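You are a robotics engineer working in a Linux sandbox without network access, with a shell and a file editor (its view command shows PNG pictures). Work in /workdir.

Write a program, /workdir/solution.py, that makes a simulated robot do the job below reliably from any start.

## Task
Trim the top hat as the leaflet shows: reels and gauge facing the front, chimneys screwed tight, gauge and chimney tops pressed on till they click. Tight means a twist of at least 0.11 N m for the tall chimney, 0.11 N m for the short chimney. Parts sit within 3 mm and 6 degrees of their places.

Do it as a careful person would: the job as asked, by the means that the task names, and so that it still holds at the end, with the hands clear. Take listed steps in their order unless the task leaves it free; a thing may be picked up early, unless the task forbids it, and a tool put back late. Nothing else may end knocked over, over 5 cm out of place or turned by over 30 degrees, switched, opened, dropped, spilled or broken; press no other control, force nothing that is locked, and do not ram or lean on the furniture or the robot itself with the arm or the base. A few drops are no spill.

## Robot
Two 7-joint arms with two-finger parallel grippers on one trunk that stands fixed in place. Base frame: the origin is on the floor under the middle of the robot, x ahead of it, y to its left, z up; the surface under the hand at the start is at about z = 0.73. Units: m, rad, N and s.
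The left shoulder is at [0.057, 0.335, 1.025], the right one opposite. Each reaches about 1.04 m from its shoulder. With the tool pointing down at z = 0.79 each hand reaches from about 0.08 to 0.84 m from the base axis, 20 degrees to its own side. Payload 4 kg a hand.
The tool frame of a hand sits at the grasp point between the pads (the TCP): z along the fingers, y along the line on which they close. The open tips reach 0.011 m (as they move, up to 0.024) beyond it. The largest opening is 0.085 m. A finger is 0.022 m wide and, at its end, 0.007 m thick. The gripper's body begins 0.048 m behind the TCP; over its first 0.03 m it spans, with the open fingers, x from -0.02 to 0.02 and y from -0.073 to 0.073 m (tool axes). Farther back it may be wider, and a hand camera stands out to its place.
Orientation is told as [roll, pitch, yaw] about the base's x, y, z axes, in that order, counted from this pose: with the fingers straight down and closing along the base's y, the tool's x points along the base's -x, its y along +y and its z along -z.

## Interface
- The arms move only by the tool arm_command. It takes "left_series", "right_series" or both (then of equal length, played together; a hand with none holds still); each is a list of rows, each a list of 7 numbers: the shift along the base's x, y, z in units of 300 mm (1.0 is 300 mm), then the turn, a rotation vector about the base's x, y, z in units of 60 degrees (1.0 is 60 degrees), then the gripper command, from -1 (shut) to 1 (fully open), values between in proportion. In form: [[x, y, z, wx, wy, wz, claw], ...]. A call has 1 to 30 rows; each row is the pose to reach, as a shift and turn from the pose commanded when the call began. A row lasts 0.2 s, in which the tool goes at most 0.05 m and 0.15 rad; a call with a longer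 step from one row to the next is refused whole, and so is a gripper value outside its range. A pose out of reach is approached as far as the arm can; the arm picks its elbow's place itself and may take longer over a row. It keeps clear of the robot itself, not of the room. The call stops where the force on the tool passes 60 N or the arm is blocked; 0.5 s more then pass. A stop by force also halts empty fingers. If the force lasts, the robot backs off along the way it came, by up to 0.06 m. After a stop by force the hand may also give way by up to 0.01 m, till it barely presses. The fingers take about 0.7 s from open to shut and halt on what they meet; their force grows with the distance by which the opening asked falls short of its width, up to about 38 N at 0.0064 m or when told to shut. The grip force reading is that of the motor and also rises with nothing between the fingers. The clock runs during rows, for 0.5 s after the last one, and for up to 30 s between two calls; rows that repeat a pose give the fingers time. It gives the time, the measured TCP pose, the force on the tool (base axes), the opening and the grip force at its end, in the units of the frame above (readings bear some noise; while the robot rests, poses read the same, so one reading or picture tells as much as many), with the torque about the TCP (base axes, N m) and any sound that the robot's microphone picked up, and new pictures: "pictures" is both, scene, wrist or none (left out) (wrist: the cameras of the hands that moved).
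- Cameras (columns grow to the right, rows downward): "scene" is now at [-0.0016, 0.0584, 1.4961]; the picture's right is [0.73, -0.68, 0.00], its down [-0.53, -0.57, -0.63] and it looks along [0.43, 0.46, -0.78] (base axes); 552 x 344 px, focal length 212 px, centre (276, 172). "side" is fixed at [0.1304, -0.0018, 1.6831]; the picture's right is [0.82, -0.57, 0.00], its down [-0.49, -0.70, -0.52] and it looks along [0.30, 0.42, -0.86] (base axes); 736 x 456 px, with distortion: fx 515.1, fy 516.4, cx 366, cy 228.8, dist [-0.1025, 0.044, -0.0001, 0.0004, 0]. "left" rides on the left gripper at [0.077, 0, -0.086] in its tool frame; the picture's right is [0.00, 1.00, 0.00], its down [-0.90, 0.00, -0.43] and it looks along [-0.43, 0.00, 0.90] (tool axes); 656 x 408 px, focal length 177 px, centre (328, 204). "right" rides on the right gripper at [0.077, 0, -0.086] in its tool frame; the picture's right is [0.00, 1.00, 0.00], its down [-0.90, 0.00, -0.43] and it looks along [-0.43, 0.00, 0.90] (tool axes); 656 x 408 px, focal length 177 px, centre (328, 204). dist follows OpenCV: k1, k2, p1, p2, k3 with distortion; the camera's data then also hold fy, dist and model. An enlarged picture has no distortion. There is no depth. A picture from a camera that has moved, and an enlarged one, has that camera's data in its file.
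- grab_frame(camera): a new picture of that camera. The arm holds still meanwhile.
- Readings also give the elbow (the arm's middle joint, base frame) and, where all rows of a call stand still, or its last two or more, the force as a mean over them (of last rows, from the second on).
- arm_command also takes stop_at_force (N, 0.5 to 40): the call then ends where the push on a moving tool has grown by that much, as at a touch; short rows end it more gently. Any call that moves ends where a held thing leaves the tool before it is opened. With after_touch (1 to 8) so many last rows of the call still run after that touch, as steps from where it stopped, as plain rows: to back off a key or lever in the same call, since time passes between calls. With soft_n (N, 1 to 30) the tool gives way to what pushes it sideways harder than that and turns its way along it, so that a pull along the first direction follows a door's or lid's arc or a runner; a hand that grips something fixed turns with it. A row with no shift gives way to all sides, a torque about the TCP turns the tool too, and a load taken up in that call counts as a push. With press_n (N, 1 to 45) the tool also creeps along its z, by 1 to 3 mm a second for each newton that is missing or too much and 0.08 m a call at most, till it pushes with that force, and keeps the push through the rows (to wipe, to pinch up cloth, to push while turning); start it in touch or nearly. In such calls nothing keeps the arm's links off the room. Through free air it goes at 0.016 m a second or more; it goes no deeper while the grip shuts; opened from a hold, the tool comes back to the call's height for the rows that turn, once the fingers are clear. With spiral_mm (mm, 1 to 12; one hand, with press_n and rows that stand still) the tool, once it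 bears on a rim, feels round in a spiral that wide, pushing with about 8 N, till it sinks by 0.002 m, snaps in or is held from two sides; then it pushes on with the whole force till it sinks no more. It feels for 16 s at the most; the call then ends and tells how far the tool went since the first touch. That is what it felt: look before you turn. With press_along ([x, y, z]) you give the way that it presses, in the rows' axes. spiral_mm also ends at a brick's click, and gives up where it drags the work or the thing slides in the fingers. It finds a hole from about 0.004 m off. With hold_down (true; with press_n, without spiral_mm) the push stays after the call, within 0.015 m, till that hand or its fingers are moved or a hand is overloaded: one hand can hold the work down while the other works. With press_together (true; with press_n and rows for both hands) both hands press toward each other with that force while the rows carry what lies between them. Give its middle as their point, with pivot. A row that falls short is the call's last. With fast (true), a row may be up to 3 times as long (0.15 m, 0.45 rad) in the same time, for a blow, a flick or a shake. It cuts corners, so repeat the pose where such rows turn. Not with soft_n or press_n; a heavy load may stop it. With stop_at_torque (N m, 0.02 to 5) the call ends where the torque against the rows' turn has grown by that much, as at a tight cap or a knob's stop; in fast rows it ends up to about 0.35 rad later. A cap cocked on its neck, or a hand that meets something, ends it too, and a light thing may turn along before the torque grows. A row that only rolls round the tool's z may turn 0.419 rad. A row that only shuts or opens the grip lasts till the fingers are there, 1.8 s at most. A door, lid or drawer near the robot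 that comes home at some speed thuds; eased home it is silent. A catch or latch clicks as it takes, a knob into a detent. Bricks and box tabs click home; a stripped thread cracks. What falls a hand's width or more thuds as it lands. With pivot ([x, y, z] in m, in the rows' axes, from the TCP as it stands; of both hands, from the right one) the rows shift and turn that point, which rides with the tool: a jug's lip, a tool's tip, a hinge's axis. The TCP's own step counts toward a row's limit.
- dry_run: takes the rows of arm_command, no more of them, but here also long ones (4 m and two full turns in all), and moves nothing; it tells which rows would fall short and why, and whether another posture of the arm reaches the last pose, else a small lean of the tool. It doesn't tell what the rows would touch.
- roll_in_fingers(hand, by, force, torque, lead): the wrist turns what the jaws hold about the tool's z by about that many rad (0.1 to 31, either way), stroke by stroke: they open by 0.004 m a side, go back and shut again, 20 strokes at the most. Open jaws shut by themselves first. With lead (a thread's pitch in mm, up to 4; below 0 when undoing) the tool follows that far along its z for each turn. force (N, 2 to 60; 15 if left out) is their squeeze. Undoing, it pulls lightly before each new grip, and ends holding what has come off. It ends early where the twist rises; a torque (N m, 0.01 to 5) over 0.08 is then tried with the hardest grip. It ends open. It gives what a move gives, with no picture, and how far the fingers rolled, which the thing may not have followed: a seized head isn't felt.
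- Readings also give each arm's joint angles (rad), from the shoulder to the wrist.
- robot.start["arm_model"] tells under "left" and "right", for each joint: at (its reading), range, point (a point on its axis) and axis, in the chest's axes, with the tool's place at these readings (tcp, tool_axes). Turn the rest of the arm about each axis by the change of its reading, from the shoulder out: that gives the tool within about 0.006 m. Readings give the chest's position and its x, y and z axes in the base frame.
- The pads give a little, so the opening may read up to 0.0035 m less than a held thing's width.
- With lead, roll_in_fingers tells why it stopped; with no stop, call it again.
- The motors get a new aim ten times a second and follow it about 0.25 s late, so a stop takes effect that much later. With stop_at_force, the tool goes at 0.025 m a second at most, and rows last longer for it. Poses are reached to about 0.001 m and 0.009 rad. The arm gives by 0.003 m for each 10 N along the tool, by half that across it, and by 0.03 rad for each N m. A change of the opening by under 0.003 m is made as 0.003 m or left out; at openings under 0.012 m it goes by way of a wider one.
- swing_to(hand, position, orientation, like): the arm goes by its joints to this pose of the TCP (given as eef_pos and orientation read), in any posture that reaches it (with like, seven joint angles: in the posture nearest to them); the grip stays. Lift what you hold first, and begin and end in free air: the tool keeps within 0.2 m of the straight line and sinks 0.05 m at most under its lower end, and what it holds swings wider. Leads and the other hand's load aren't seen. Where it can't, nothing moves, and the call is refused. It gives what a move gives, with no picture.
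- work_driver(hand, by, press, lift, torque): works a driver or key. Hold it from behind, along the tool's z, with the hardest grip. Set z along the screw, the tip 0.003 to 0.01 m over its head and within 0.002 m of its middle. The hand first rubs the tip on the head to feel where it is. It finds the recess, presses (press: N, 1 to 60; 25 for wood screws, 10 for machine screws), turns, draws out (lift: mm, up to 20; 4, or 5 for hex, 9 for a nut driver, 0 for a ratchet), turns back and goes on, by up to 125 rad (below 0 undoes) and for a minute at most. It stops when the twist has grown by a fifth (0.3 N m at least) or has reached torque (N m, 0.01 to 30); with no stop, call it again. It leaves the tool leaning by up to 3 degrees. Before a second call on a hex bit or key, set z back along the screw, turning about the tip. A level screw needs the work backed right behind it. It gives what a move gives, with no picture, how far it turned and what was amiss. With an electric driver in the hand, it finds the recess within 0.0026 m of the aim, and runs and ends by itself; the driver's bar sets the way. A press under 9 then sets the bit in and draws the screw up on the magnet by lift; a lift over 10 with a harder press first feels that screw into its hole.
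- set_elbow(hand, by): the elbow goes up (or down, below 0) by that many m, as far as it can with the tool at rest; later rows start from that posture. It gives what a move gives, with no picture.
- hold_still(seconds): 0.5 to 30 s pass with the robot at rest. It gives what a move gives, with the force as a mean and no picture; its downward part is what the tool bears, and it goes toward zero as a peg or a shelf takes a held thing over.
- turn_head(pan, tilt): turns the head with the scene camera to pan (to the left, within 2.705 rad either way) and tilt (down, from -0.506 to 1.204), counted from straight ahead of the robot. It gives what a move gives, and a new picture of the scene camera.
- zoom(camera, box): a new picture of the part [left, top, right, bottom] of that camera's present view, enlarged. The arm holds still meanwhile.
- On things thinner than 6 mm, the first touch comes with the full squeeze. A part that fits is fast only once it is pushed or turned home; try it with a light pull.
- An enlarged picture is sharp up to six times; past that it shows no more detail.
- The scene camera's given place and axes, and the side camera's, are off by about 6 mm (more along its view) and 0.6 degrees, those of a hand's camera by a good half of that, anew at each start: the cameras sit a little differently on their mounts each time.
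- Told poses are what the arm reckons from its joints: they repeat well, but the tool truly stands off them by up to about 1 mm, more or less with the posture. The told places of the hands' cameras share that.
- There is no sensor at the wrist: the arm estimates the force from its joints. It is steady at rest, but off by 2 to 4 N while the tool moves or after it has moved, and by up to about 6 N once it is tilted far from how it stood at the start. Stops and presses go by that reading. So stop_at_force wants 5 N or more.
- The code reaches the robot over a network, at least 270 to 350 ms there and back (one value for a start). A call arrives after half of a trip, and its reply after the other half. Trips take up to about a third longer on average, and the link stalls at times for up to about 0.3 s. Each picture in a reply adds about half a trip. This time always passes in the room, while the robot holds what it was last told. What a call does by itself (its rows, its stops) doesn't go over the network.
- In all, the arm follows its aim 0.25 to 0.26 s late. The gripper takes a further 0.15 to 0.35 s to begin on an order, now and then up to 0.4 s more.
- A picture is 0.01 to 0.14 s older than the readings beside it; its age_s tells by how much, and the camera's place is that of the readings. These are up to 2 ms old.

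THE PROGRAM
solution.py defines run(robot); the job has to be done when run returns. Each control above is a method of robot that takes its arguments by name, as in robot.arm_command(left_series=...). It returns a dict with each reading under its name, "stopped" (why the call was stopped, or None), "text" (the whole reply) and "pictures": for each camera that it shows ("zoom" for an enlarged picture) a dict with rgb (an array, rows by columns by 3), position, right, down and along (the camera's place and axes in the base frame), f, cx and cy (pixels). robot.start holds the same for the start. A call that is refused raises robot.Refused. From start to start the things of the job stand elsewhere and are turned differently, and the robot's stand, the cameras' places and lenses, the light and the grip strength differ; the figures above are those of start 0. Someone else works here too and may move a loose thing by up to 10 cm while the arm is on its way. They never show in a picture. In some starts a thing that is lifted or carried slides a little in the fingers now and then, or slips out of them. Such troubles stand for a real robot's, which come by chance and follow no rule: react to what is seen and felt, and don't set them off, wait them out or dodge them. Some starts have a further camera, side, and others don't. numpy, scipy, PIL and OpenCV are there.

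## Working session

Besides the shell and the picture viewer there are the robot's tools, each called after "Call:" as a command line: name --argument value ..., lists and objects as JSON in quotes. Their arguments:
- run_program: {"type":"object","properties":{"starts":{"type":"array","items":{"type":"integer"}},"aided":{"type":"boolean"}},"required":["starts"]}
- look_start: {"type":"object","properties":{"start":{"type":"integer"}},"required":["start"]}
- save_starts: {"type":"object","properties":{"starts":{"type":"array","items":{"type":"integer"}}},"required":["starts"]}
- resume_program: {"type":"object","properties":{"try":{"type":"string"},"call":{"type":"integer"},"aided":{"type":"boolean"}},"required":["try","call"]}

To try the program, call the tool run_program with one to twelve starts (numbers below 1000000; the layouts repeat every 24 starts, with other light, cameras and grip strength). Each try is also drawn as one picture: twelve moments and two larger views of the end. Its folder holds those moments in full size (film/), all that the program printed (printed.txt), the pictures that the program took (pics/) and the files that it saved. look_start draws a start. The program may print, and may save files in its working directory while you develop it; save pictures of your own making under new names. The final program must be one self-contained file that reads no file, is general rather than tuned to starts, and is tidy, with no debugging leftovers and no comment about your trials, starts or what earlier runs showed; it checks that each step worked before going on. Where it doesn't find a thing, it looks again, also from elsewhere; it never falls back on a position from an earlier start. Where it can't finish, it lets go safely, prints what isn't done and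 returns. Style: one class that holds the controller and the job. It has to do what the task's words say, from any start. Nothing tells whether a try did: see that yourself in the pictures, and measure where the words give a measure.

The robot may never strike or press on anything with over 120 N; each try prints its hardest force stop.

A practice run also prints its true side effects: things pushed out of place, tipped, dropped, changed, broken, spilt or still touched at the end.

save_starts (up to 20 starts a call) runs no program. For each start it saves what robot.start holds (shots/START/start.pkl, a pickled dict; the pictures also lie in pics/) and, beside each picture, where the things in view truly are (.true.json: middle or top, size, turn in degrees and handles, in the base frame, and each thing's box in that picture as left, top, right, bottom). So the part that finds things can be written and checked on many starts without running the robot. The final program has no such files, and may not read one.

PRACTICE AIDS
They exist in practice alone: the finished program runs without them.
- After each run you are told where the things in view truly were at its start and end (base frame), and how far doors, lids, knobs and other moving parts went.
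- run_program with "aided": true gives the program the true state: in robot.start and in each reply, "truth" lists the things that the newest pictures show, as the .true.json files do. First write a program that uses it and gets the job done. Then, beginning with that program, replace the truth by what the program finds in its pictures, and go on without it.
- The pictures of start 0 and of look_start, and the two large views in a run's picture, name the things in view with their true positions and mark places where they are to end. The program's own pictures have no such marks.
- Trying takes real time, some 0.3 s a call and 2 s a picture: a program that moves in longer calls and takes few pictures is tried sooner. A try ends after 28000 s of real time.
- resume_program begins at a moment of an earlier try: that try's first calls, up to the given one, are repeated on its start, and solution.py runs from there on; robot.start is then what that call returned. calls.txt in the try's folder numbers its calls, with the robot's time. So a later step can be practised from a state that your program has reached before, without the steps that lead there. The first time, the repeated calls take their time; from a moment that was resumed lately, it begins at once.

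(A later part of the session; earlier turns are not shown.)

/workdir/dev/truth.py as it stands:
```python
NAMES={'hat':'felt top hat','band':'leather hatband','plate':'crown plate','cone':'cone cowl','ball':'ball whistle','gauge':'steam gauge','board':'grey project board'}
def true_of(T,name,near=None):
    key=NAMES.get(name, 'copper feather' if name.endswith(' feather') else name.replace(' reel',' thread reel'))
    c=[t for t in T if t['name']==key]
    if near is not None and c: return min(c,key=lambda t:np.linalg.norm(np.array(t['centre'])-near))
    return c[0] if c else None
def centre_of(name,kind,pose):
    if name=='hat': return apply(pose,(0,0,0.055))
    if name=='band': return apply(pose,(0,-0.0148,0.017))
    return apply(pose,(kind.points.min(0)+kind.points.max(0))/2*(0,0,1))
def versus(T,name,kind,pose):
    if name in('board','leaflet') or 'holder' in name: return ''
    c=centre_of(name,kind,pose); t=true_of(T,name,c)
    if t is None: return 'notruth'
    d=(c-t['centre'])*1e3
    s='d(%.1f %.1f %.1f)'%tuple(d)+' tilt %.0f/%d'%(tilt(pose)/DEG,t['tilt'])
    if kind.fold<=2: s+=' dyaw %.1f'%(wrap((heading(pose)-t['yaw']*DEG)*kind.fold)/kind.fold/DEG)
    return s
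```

View /workdir/dev/a.png

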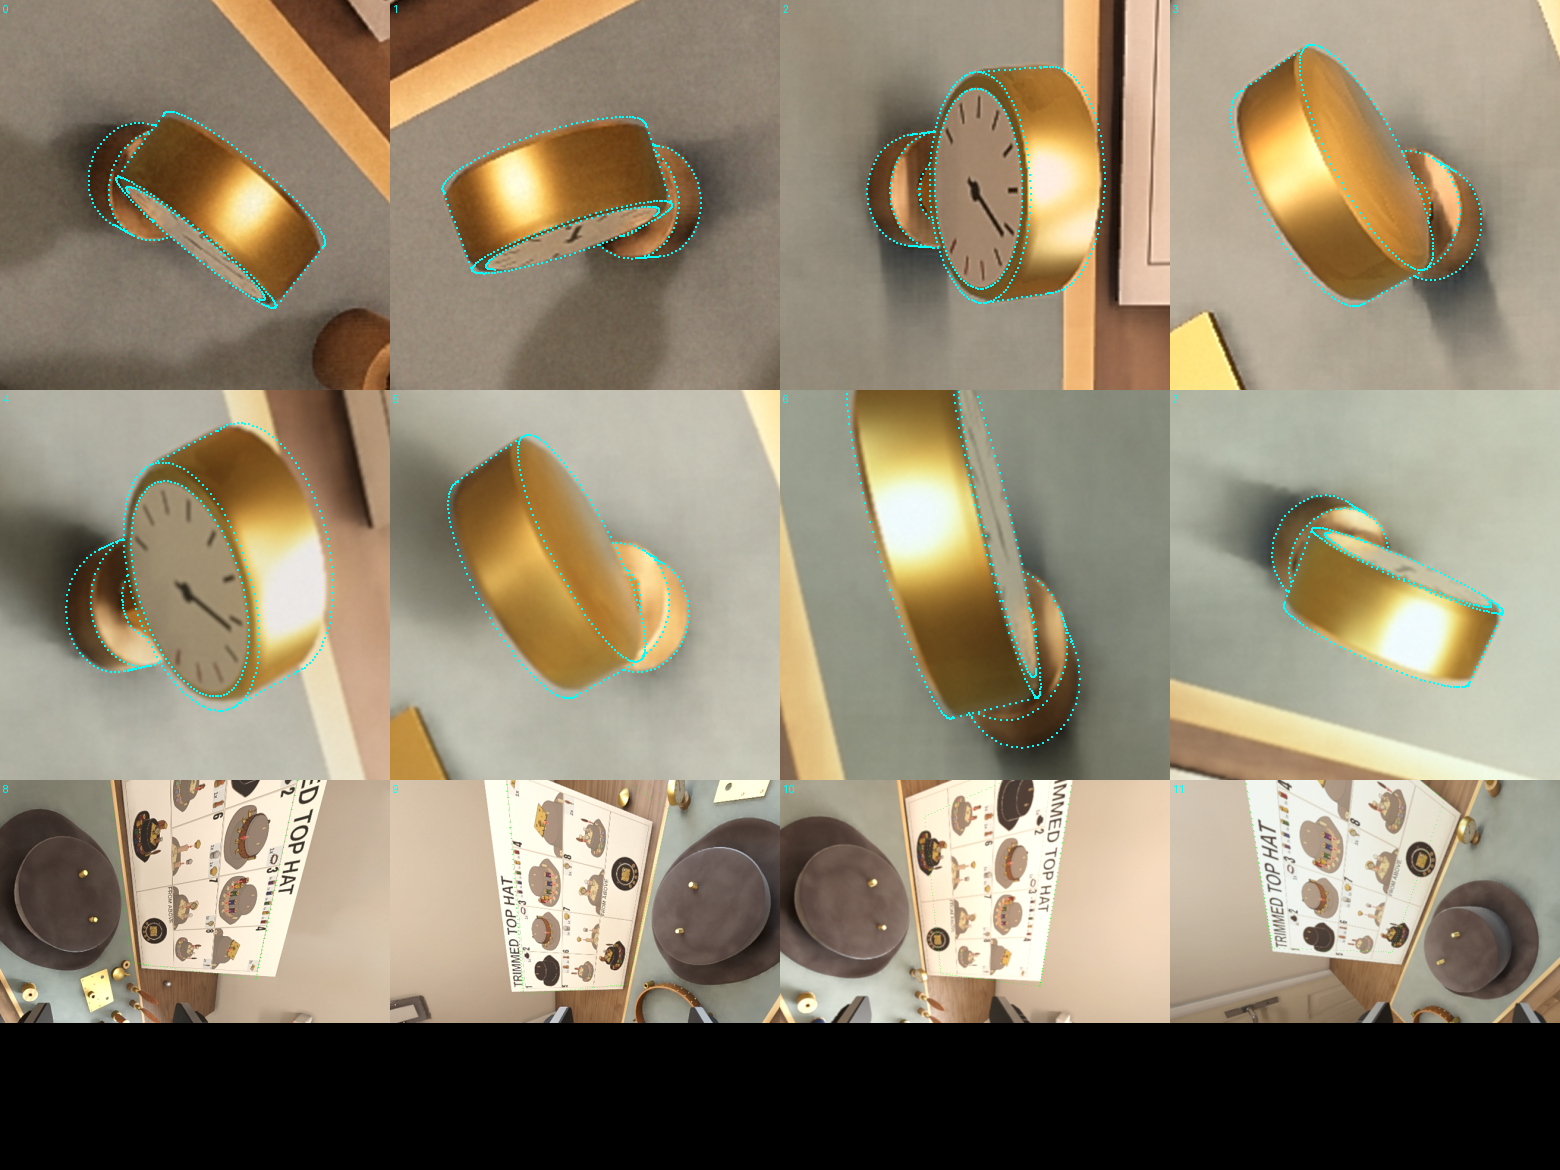

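```bash
cd /workdir; wc -l src/*.py dev/*.py; cat dev/build.sh; cat src/s1_geom.py src/s2_solid.py
```

```text
    88 src/s1_geom.py
   179 src/s2_solid.py
   103 src/s3_kit.py
   123 src/s4_motion.py
   164 src/s5_see.py
   194 src/s6_find.py
   802 src/s7_job.py
    46 dev/bundle.py
    91 dev/devbase.py
    19 dev/e1.py
    32 dev/e2.py
    11 dev/e3.py
    15 dev/h1.py
    25 dev/h2.py
    42 dev/h3.py
    20 dev/h4.py
    19 dev/h5.py
    41 dev/h6.py
    20 dev/h7.py
    33 dev/lib.py
    60 dev/lib0.py
    70 dev/log.py
     9 dev/m1.py
    68 dev/mock.py
    71 dev/p1_geom.py
   140 dev/p2_solid.py
    63 dev/p3_motion.py
   104 dev/p4_see.py
    15 dev/sheet.py
    22 dev/t1.py
    17 dev/t2.py
    50 dev/t3.py
    17 dev/t4.py
    35 dev/t5.py
    35 dev/t6.py
    18 dev/t7.py
     9 dev/t8.py
    17 dev/t9.py
    14 dev/tcommon.py
    18 dev/truth.py
    24 dev/util.py
    10 dev/viz.py
    15 dev/x1.py
    23 dev/x2.py
  2991 total
#!/bin/sh
cd /workdir; cat src/s*.py > solution.py
if [ $# -gt 0 ]; then cat dev/truth.py dev/log.py >> solution.py; for f in "$@"; do [ "$f" = log ] || cat dev/$f.py >> solution.py; done; fi
python3 -c "compile(open('solution.py').read(),'s','exec')"
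"""Trims the top hat as its leaflet shows, with two arms and their hand cameras."""
import functools
import itertools
from types import SimpleNamespace as Record

import cv2
import numpy as np
from scipy.spatial.transform import Rotation

MM = 1e-3
DEG = np.pi / 180
X, Y, Z = np.eye(3)
FINGERS_DOWN = np.diag([-1.0, 1.0, -1.0, 1.0])


# ---------------------------------------------------------------- rigid motions (4 x 4 matrices)

def shift(*vector):
    pose = np.eye(4)
    pose[:3, 3] = np.ravel(vector)
    return pose


def turn(rotvec, about=(0, 0, 0)):
    pose = np.eye(4)
    pose[:3, :3] = Rotation.from_rotvec(rotvec).as_matrix()
    pose[:3, 3] = about - pose[:3, :3] @ about
    return pose


def inverse(pose):
    return np.linalg.inv(pose)


def apply(pose, points):
    return np.asarray(points) @ pose[:3, :3].T + pose[:3, 3]


def unit(vector):
    return vector / (np.linalg.norm(vector, axis=-1, keepdims=True) + 1e-12)


def wrap(angle):
    return (angle + np.pi) % (2 * np.pi) - np.pi


def heading(pose):
    return np.arctan2(pose[1, 0], pose[0, 0])


def tilt(pose):
    return np.arccos(np.clip(pose[2, 2], -1, 1))


def flat_pose(x, y, z, yaw=0.0):
    return shift(x, y, z) @ turn(Z * yaw)


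def difference(start, end):
    """Shift and rotation vector, in the base's axes, that lead from one pose to another."""
    return end[:3, 3] - start[:3, 3], Rotation.from_matrix(end[:3, :3] @ start[:3, :3].T).as_rotvec()


def nudge(pose, step):
    """The pose shifted by step[:3] and turned about its own origin by step[3:]."""
    return shift(step[:3]) @ turn(step[3:], pose[:3, 3]) @ pose


def between(start, end, share):
    return nudge(start, np.concatenate(difference(start, end)) * share)


def line(start, end):
    """Poses from start to end, at most 15 mm and 0.1 rad apart."""
    move, spin = difference(start, end)
    count = int(max(np.linalg.norm(move) / 0.015, np.linalg.norm(spin) / 0.1)) + 2
    return [between(start, end, share) for share in np.linspace(0, 1, count)]


def raised(pose, height):
    return shift(0, 0, height) @ pose


def backed(pose, length):
    """A tool pose drawn back along its fingers."""
    return pose @ shift(0, 0, -length)



# ---------------------------------------------------------------- solids (made in mm, kept in m)

def at(x, y, z=0.0, yaw=0.0):
    return flat_pose(x * MM, y * MM, z * MM, yaw * DEG)


def polar(radius, angle, z=0.0):
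    return at(0, 0, z, angle) @ at(radius, 0)


def rod(radius, z0, z1, stuff, top=None, bore=0.0, frame=np.eye(4), rims="both"):
    """A cylinder, cone or tube round the z axis of `frame`; `rims` names the ends that show an edge."""
    top = radius if top is None else top
    return Record(round=True, frame=frame, z=(z0 * MM, z1 * MM), r=(radius * MM, top * MM), bore=bore * MM,
                  stuff=stuff, rims=rims, middle=apply(frame, Z * (z0 + z1) / 2 * MM),
                  size=np.hypot(max(radius, top), (z1 - z0) / 2) * MM)


def sphere(radius, z, stuff):
    """A ball: it takes up the room of a cylinder and is seen as a disc that faces the eye."""
    return rod(radius, z - radius, z + radius, stuff, rims="ball")


def slab(points, z0, z1, stuff, frame=np.eye(4)):
    """A prism on the convex hull of the points."""
    corners = cv2.convexHull(np.float32(points))[:, 0].astype(float) * MM
    sides = unit(np.roll(corners, -1, 0) - corners)
    normals = np.column_stack([sides[:, 1], -sides[:, 0]])
    middle = corners.mean(0)
    return Record(round=False, frame=frame, z=(z0 * MM, z1 * MM), corners=corners, normals=normals,
                  offsets=np.sum(normals * corners, 1), stuff=stuff, rims="both",
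                  middle=apply(frame, [*middle, (z0 + z1) / 2 * MM]),
                  size=np.hypot(np.linalg.norm(corners - middle, axis=1).max(), (z1 - z0) / 2 * MM))


def box(xs, ys, zs, stuff=None, frame=np.eye(4)):
    return slab(list(itertools.product(xs, ys)), *zs, stuff, frame)


def placed(solids, pose):
    return [Record(**{**vars(s), "frame": pose @ s.frame, "middle": apply(pose, s.middle)}) for s in solids]


def local(solid, points):
    return (points - solid.frame[:3, 3]) @ solid.frame[:3, :3]


def distance(solid, points):
    """How far points are outside a solid; below zero inside it."""
    q = local(solid, points)
    (z0, z1), z = solid.z, q[..., 2]
    if solid.round:
        radial = np.hypot(q[..., 0], q[..., 1])
        wall = radial - np.interp(z, solid.z, solid.r)
        side = np.maximum(wall, solid.bore - radial) if solid.bore else wall
    else:
        side = np.max(q[..., :2] @ solid.normals.T - solid.offsets, -1)
    end = np.maximum(z0 - z, z - z1)
    return np.hypot(np.maximum(side, 0), np.maximum(end, 0)) + np.minimum(np.maximum(side, end), 0)


def clearance(points, solids, limit=20 * MM):
    """The least distance from the points to the solids, or the limit if that is less."""
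    low, high = points.min(0) - limit, points.max(0) + limit
    for solid in solids:
        if np.all((solid.middle + solid.size > low) & (solid.middle - solid.size < high)):
            near = points[np.sum((points - solid.middle) ** 2, 1) < (solid.size + max(limit, 0)) ** 2]
            if len(near):
                limit = min(limit, distance(solid, near).min())
    return limit


def facing(solid, eye):
    """The solid as the eye sees it."""
    if solid.rims != "ball":
        return solid
    way = unit(eye - solid.middle)
    frame = shift(solid.middle) @ turn(unit(np.cross(Z, way)) * np.arccos(way[2]))
    return rod(solid.r[0] / MM, 0, 1, solid.stuff, frame=frame, rims="foot")


def hidden(solids, points, eye, margin=0.15 * MM):
    """Which points have one of the solids between them and the eye."""
    result = np.zeros(len(points), bool)
    sight = unit(points - eye)
    for solid in solids:
        near = np.linalg.norm(np.cross(solid.middle - eye, sight), axis=1) < solid.size
        index = np.flatnonzero(near & ~result)
        if not len(index):
            continue
        solid = facing(solid, eye)
        start = local(solid, points[index])
        ray = local(solid, eye) - start + 1e-12
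        ends = (np.array([[solid.z[0] + margin], [solid.z[1] - margin]]) - start[:, 2]) / ray[:, 2]
        enter, leave = np.maximum(ends.min(0), 0), np.minimum(ends.max(0), 1)
        if solid.round:
            slope = (solid.r[1] - solid.r[0]) / (solid.z[1] - solid.z[0])
            wall, growth = solid.r[0] - margin + slope * (start[:, 2] - solid.z[0]), slope * ray[:, 2]
            square = np.sum(ray[:, :2] ** 2, 1) - growth ** 2 + 1e-15
            closest = (wall * growth - np.sum(start[:, :2] * ray[:, :2], 1)) / square
            t = np.array([enter, leave, np.clip(closest, enter, np.maximum(enter, leave))])
            radial = np.hypot(start[:, 0] + t * ray[:, 0], start[:, 1] + t * ray[:, 1])
            hit = np.any(radial < wall + t * growth, 0) & (radial.max(0) > solid.bore + margin * bool(solid.bore))
        else:
            rate = ray[:, :2] @ solid.normals.T
            t = (solid.offsets - margin - start[:, :2] @ solid.normals.T) / rate
            enter = np.maximum(enter, np.where(rate < 0, t, 0).max(1))
            leave = np.minimum(leave, np.where(rate > 0, t, 1).min(1))
            hit = True
        result[index] = hit & (enter < leave)
    return result


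def circle(radius, z, spacing):
    angle = np.linspace(0, 2 * np.pi, max(8, int(2 * np.pi * radius / spacing)), endpoint=False)
    c, s = np.cos(angle), np.sin(angle)
    return np.column_stack([radius * c, radius * s, z + 0 * c]), np.column_stack([-s, c, 0 * c])


def segment(start, end, spacing):
    count = int(np.linalg.norm(end - start) / spacing + 0.5)
    share = (np.arange(count)[:, None] + 0.5) / max(count, 1)
    return start + share * (end - start), np.tile(unit(end - start), (count, 1))


def outline(solid, eye, spacing):
    """Points on a solid's rims and on its silhouette from the eye, with the direction of the edge."""
    ends = {"both": (0, 1), "foot": (0,), "top": (1,), "none": ()}[solid.rims]
    lines = [(np.zeros((0, 3)), np.zeros((0, 3)))]
    if solid.round:
        for end in ends:
            lines += [circle(r, solid.z[end], spacing) for r in (solid.r[end], solid.bore) if r]
        e = local(solid, eye)
        slope = (solid.r[1] - solid.r[0]) / (solid.z[1] - solid.z[0])
        cosine = (solid.r[0] + slope * (e[2] - solid.z[0])) / (np.hypot(e[0], e[1]) + 1e-9)
        if abs(cosine) < 1:
            for angle in np.arctan2(e[1], e[0]) + np.arccos(cosine) * np.array([1, -1]):
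                a, b = (np.array([r * np.cos(angle), r * np.sin(angle), z]) for r, z in zip(solid.r, solid.z))
                lines.append(segment(a, b, spacing))
    else:
        for a, b in zip(solid.corners, np.roll(solid.corners, -1, 0)):
            lines += [segment(np.r_[a, solid.z[end]], np.r_[b, solid.z[end]], spacing) for end in ends]
    points, directions = (np.concatenate(column) for column in zip(*lines))
    return apply(solid.frame, points), directions @ solid.frame[:3, :3].T


def edges(solids, eye, spacing, screens=()):
    """The edges of the solids that the eye can see past the solids themselves and the screens."""
    lines = [outline(facing(solid, eye), eye, spacing) for solid in solids if solid.stuff]
    points, directions = (np.concatenate(column) for column in zip(*lines))
    shown = ~hidden([*solids, *screens], points, eye)
    return points[shown], directions[shown]


def surface(solid, spacing):
    """Points spread over a solid's side and ends."""
    levels = np.linspace(*solid.z, max(2, int(np.ceil((solid.z[1] - solid.z[0]) / spacing)) + 1))
    if solid.round:
        rings = [(np.interp(z, solid.z, solid.r), z) for z in levels]
        rings += [(r, z) for z, wall in zip(solid.z, solid.r)
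                  for r in np.arange(wall - spacing, solid.bore, -spacing)]
        points = np.concatenate([circle(r, z, spacing)[0] for r, z in rings])
    else:
        corners = solid.corners
        rim = np.concatenate([np.linspace(a, b, int(np.ceil(np.linalg.norm(b - a) / spacing)), endpoint=False)
                              for a, b in zip(corners, np.roll(corners, -1, 0))])
        axes = [np.arange(low + spacing / 2, high, spacing) for low, high in zip(corners.min(0), corners.max(0))]
        face = np.stack(np.meshgrid(*axes), -1).reshape(-1, 2)
        face = face[np.max(face @ solid.normals.T - solid.offsets, 1) < 0]
        layers = [(rim, z) for z in levels] + [(face, z) for z in solid.z]
        points = np.concatenate([np.column_stack([flat, np.full(len(flat), z)]) for flat, z in layers])
    return apply(solid.frame, points)


def skin(solids, spacing):
    return np.concatenate([surface(solid, spacing) for solid in solids])
```

```bash
cd /workdir; cat src/s3_kit.py src/s4_motion.py
```

```text
# ---------------------------------------------------------------- the kit (mm and degrees)

TABLE, BOARD_TOP = 0.730, 0.739
UPRIGHT = turn(X * 90 * DEG)
PEGS = [polar(114, angle) for angle in (-142, -116, -90, -64, -38)]
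TUBES = [polar(102, angle) for angle in (38, 142)]
STUDS = [at(34, 15.7), at(-34, 15.7)]
BOSS = at(0, -22)
PAD_SPOTS = [(0, 4, 0.0), (0, 8, 0.05), (0, 12, 0.15), (0, 16, 0.4), (0, 19, 0.8), (6, 20, 1.5), (-6, 20, 1.5)]


def handle(frame, width, pitches, azimuths=(0,), cost=0.0, spots=PAD_SPOTS):
    """Ways to pinch a part across `width`: (tool pose in the part's frame, width, cost) for each."""
    return [(frame @ at(0, 0, 0, azimuth) @ turn(Y * pitch * DEG) @ at(0, 0, 0, flip) @ FINGERS_DOWN
             @ at(-across, 0, -deep), width * MM, cost + extra)
            for azimuth, pitch, flip, (across, deep, extra) in itertools.product(azimuths, pitches, (0, 180), spots)]


def shape(solids, holds=(), fold=1, rests=((0, 0),), mark=(0, 0, 0), holder=None):
    """A kind of thing.

    fold: how many turns about its axis look alike; rests: (tilt, roll) of the ways it lies on a table;
    mark: its most striking spot; holder: the stand in which it is kept upright.
    """
    points = skin(solids, 6 * MM) if max(solid.size for solid in solids) < 0.12 else np.zeros((1, 3))
    twins = np.array([at(0, 0, 0, 360 * k / fold) for k in range(fold)])
    lying = [turn(Y * tipped * DEG) @ turn(Z * roll * DEG) @ at(*-np.array(mark)) for tipped, roll in rests]
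    return Record(solids=solids, points=points, fold=fold, twins=twins, holder=holder, mark=np.array(mark) * MM,
                  rests=[raised(rest, -apply(rest, points)[:, 2].min()) for rest in lying],
                  grasps=np.array([twins @ hold[0] for hold in holds]),
                  widths=np.array([hold[1] for hold in holds]), costs=np.array([hold[2] for hold in holds]))


def chimney(height):
    flange = height - 12.5
    solids = [rod(13.75, 0, 16, "brass"), rod(10.75, 16, flange, "copper", rims="none"),
              rod(13, flange, flange + 3, "copper"), rod(4.8, flange + 3, height, "copper")]
    holds = handle(at(0, 0, 11), 27.5, ANY_PITCH) + handle(at(0, 0, flange), 26, ANY_PITCH, cost=1.0)
    return shape(solids, holds, 24, [(0, 0), (90.8, 0)], (0, 0, height * 0.4))


ANY_PITCH, STEEP, ANY_SIDE = range(0, 136, 15), (0, 10, 20, 30, 40, 50), range(0, 360, 15)
TAB = [(-21, -9.5), (-21, 9.5)] + [9.5 * polar(1, angle)[:2, 0] for angle in range(-90, 91, 30)]
BLADE = [(side * half, z) for side in (-1, 1)
         for half, z in ((2, 43), (9, 53), (13, 72), (12.5, 90), (8.5, 108), (0, 122))]

BOARD = shape([box((-430, 430), (-165, 165), (-9, 0), "wood"), box((-900, 900), (-200, 700), (-60, -9))])
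CARD = shape([box((-210, 210), (0, 282), (-1, 0), "paper", at(0, 0, 0, yaw) @ at(0, -96) @ turn(X * 70 * DEG))
              for yaw in (0, 180)], fold=2)
HAT = shape([rod(140, 0, 4, None), rod(89.5, 4, 90, "felt", top=85, rims="top"), rod(82, 90, 91.5, None),
             *(rod(4, 91.5, 109.2, "brass", frame=stud, rims="none") for stud in STUDS),
             *(rod(4, 109.2, 110, "brass", top=3.2, frame=stud, rims="top") for stud in STUDS)])
BAND = shape([rod(93, 0, 34, "leather", bore=90), *(rod(2.7, 2.5, 28, "brass", frame=peg) for peg in PEGS),
              *(slab(TAB, 0, 2.5, "brass", peg) for peg in PEGS),
              *(rod(7.3, 0, 34, "brass", bore=5.4, frame=tube) for tube in TUBES)],
             [hold for k, peg in enumerate(PEGS) for hold in
              handle(raised(peg, 19 * MM), 5.4, STEEP, (-30, -15, 0, 15, 30, 180), 0.1 * abs(k - 2), PAD_SPOTS[2:4])]
             + [hold for angle in range(-165, 180, 30) for hold in
                handle(polar(91.5, angle, 22) @ at(0, 0, 0, 90), 3, STEEP, (0, 180), 1.0, PAD_SPOTS[2:3])])
PLATE = shape([box((-52, 52), (-38, 38), (0, 4), "brass"), rod(10, 4, 19, "brass", bore=5.5, frame=BOSS),
               *(rod(5, 4, 4.1, "hole", frame=at(x, 20), rims="top") for x in (-34, 34))],
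              handle(raised(BOSS, 14 * MM), 20, STEEP, ANY_SIDE, spots=PAD_SPOTS[3:]), mark=(0, -22, 12))
REEL = shape([rod(13.75, 0, 3.5, "wood", bore=4), rod(13, 3.5, 32.5, "thread", rims="none"),
              rod(13.75, 32.5, 36, "wood", bore=4)],
             handle(at(0, 0, 18), 27.5, ANY_PITCH), 24, [(0, 0), (90, 0)], (0, 0, 18))
SHORT, TALL = chimney(46), chimney(68)
CONE = shape([rod(9.75, 0, 11, "brass"), rod(17, 11, 13, "brass"), rod(17, 13, 24, "brass", top=2, rims="top")],
             handle(at(0, 0, 12), 34, range(0, 166, 15)), 24, [(0, 0), (57, 0), (144, 0)], (0, 0, 12))
BALL = shape([rod(9.75, 0, 10, "steel"), sphere(11, 15, "steel")],
             handle(at(0, 0, 15), 22, ANY_PITCH), 24, [(0, 0), (85, 0)], (0, 0, 13))
DIAL = at(0, 0, 41) @ UPRIGHT
LOW_HOLDER, HIGH_HOLDER = (shape([rod(11, 0, height, "wood", bore=4.5)], fold=24) for height in (12, 22))
GAUGE = shape([rod(4, 0, 16, "brass"), rod(6.5, 16, 23, "brass"), rod(19, -7, 7, "brass", frame=DIAL),
               rod(16.5, 7, 7.1, "face", frame=DIAL, rims="top")],
              handle(at(0, 0, 41), 14, range(0, 61, 10), (0, 180)) + handle(at(0, 0, 41), 38, ANY_PITCH, (90, 270), 0.5),
              rests=[(90, 90), (90, -90)], mark=(0, 0, 38), holder=LOW_HOLDER)
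FEATHER = shape([rod(3.8, 0, 28, "brass"), rod(7, 28, 39, "brass"), rod(7, 39, 43, "brass", top=2, rims="none"),
                 slab(BLADE, -1.2, 1.2, "copper", UPRIGHT)],
                handle(at(0, 0, 103), 2.4, range(0, 61, 10), spots=PAD_SPOTS[:4])
                + handle(at(0, 0, 33.5), 14, (45, 60, 75, 90), (90,), 2.0),
                2, [(90, 90)], (0, 0, 34), HIGH_HOLDER)


def seat(kind, carrier, pose, entry, joint=None):
    """A part's place on its carrier, how far it slides on (mm) and how it is made fast."""
    return Record(shape=kind, carrier=carrier, pose=pose, entry=entry * MM, joint=joint)


COLOURS = ("red", "yellow", "green", "blue", "purple")
LEAFLET = {
    "band": seat(BAND, "hat", at(0, 0, 4), 88),
    **{colour + " reel": seat(REEL, "band", raised(peg, 2.5 * MM), 25.5) for colour, peg in zip(COLOURS, PEGS)},
    "plate": seat(PLATE, "hat", at(0, -4.3, 91.5), 18.5),
    "short chimney": seat(SHORT, "hat", raised(STUDS[0], 95.5 * MM), 14.5, "screw"),
    "tall chimney": seat(TALL, "hat", raised(STUDS[1], 95.5 * MM), 14.5, "screw"),
    "cone": seat(CONE, "tall chimney", at(0, 0, 58.5), 9.5, "click"),
    "ball": seat(BALL, "short chimney", at(0, 0, 36.5), 9.5, "click"),
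    "gauge": seat(GAUGE, "plate", raised(BOSS, 4 * MM), 15, "click"),
    "right feather": seat(FEATHER, "band", TUBES[0] @ at(0, 0, 6, 90), 28),
    "left feather": seat(FEATHER, "band", TUBES[1] @ at(0, 0, 6, 90), 28),
}
KIT = {**{name: place.shape for name, place in LEAFLET.items()},
       "gauge holder": LOW_HOLDER, "first feather holder": HIGH_HOLDER, "second feather holder": HIGH_HOLDER}
# ---------------------------------------------------------------- arm and hand

UPPER_ARM, FOREARM, WRIST = 0.4208, 0.3143, 0.3095
SHORTEST, LONGEST, SWIVEL = 0.26, 0.727, 45 * DEG
SHOULDERS = {"left": np.array([0.06, 0.33, 1.025]), "right": np.array([0.06, -0.33, 1.025])}
SIDES = {"left": 1, "right": -1}
PARKED = [-1.95, 0.5, -1.95, 1.73, 0.45, 1.62, 0.0]
CAMERA = shift(0.077, 0, -0.086) @ turn(Y * -25.5 * DEG) @ turn(Z * 90 * DEG)
HAND_BODY = [box((-30, 30), (-42, 42), (-100, -80)), box((-56, -30), (-17, 17), (-117, -81)),
             rod(45, -380, -100, None), box((30, 97), (-21, 21), (-120, -80)), box((30, 85), (-45, 45), (-200, -145))]


@functools.cache
def hand_solids(width):
    """Fingers and palm in the tool's frame, at an opening in whole mm."""
    half, tip = width / 2, np.interp(width, (28, 50, 76, 85), (24, 21.4, 14.5, 11))
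    out, back = (np.interp(width, (0, 27, 85), values) for values in ((63, 67, 71), (-62, -70, -88)))
    sideways = turn(unit(X + Y + Z) * 120 * DEG)
    finger = [box((-11, 11), (half, half + 7), (tip - 37.5, tip)),
              box((-7.5, 7.5), (half + 7, half + 13), (tip - 38, tip - 6)),
              slab([(half + 2, tip - 38), (half + 28, tip - 38), (half + 31, tip - 48), (out, back + 5),
                    (out - 6, back - 10), (30, -95), (12, -70)], -14, 14, None, sideways),
              slab([(half + 8, tip - 45), (half + 20, tip - 45), (20, -85), (8, -75)], -19.5, 19.5, None, sideways)]
    return [*finger, *placed(finger, at(0, 0, 0, 180)), box((-20, 20), (-25, 25), (-80, -48))]


@functools.cache
def hand_points(width, spacing):
    solids = hand_solids(width)
    return np.concatenate([skin(solids[0:2] + solids[4:6], spacing), skin(solids[2:4] + solids[6:], 2 * spacing),
                           skin(HAND_BODY, 0.022)])


@functools.cache
def hand_corners(width):
    return np.concatenate([apply(s.frame, [(*corner, z) for corner in s.corners for z in s.z])
                           for s in hand_solids(width) + HAND_BODY if not s.round])


def elbow_circle(hand, poses):
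    """The wrist, and the middle and the upward and outward radii of the circle on which the elbow can lie."""
    wrist = poses[..., :3, 3] - WRIST * poses[..., :3, 2] - SHOULDERS[hand]
    stretch = np.linalg.norm(wrist, axis=-1, keepdims=True)
    out = wrist / stretch
    along = np.minimum((UPPER_ARM ** 2 + stretch ** 2 - FOREARM ** 2) / (2 * stretch), UPPER_ARM)
    up = unit(Z - out * out[..., 2:]) * np.sqrt(UPPER_ARM ** 2 - along ** 2)
    return wrist, out * along, up, np.cross(up, out) * SIDES[hand]


def arm_state(hand, poses):
    """Stretch (shoulder to wrist), wrist bend and spin of the hand for tool poses, with the elbow swung out."""
    axis, side = poses[..., :3, 2], poses[..., :3, 0]
    wrist, middle, up, aside = elbow_circle(hand, poses)
    forearm = unit(wrist - middle - up * np.cos(SWIVEL) - aside * np.sin(SWIVEL))
    cosine = np.sum(forearm * axis, -1)
    outward = unit(forearm - axis * cosine[..., None])
    spin = np.arctan2(np.sum(np.cross(outward, side) * axis, -1), np.sum(outward * side, -1))
    return np.linalg.norm(wrist, axis=-1), np.arccos(np.clip(cosine, -1, 1)), spin


def strain(hand, poses):
    """How awkward tool poses are for the arm; infinite where it can't take them."""
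    stretch, bend, spin = arm_state(hand, poses)
    lean = np.arccos(np.clip(-poses[..., 2, 2], -1, 1))
    wrist = poses[..., :3, 3] - WRIST * poses[..., :3, 2]
    able = ((stretch < LONGEST) & (stretch > SHORTEST) & (bend > 0.45) & (bend < 1.95) & (abs(spin) < 2.55)
            & (lean < 63 * DEG) & (np.hypot(wrist[..., 0], wrist[..., 1]) > 0.2) & (wrist[..., 0] > 0.08))
    cost = ((lean / 45 / DEG) ** 2 + (np.maximum(stretch - 0.69, 0) / 0.04) ** 2
            + (np.maximum(0.32 - stretch, 0) / 0.06) ** 2 + (spin / 3) ** 4 + 2 * np.maximum(-poses[..., 2, 0], 0))
    return np.where(able, cost, np.inf)


def within_reach(hand, pose):
    """The pose, shifted level toward or away from the shoulder as far as the arm needs."""
    wrist = pose[:3, 3] - WRIST * pose[:3, 2] - SHOULDERS[hand]
    level = wrist * (1, 1, 0)
    length = np.clip(np.linalg.norm(wrist), SHORTEST + MM, LONGEST - MM)
    return shift(unit(level) * np.sqrt(max(length ** 2 - wrist[2] ** 2, 0)) - level) @ pose


def with_spin(hand, pose, spin):
    return pose @ turn(Z * (spin - arm_state(hand, pose)[2]))


def arc(hand, start, end, spin):
    """Poses from start to end on which wrist, tool axis and spin all change evenly."""
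    wrists = [pose[:3, 3] - WRIST * pose[:3, 2] for pose in (start, end)]
    normal = np.cross(start[:3, 2], end[:3, 2])
    swing = unit(normal) * np.arctan2(np.linalg.norm(normal), start[:3, 2] @ end[:3, 2])
    last_spin = arm_state(hand, end)[2]
    extent = np.linalg.norm(wrists[1] - wrists[0]) + WRIST * np.linalg.norm(swing)
    poses = []
    for share in np.linspace(0, 1, int(max(extent / 0.02, abs(last_spin - spin) / 0.2)) + 2):
        pose = turn(swing * share) @ start
        pose[:3, 3] = wrists[0] + (wrists[1] - wrists[0]) * share + WRIST * pose[:3, 2]
        poses.append(with_spin(hand, within_reach(hand, pose), spin + (last_spin - spin) * share))
    return poses


def paced(poses, speed, rate):
    """Poses 0.2 s apart along a path, at most at that speed and turning rate, easing in and out."""
    steps = [difference(a, b) for a, b in zip(poses, poses[1:])]
    cost = np.cumsum([0] + [max(np.linalg.norm(d) / speed, np.linalg.norm(w) / rate, 1e-9) / 0.2
                            for d, w in steps])
    count = int(np.ceil(cost[-1] + 1)) if cost[-1] > 0.5 else 1
    weights = np.ones(count)
    weights[[0, -1]] = 0.5
    rows = []
    for mark in np.cumsum(weights) / weights.sum() * cost[-1]:
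        i = min(np.searchsorted(cost, mark), len(cost) - 1)
        rows.append(between(poses[i - 1], poses[i], (mark - cost[i - 1]) / (cost[i] - cost[i - 1])))
    return rows


def leaning(lean, azimuth, yaw):
    """A tool orientation whose wrist leans toward the azimuth."""
    return turn(lean * np.array([-np.sin(azimuth), np.cos(azimuth), 0])) @ turn(Z * yaw) @ FINGERS_DOWN


ATTITUDES = np.array([leaning(lean * DEG, azimuth * DEG, yaw * DEG) for lean in range(0, 61, 10)
                      for azimuth in (range(0, 360, 20) if lean else [0]) for yaw in range(0, 360, 20)])
```

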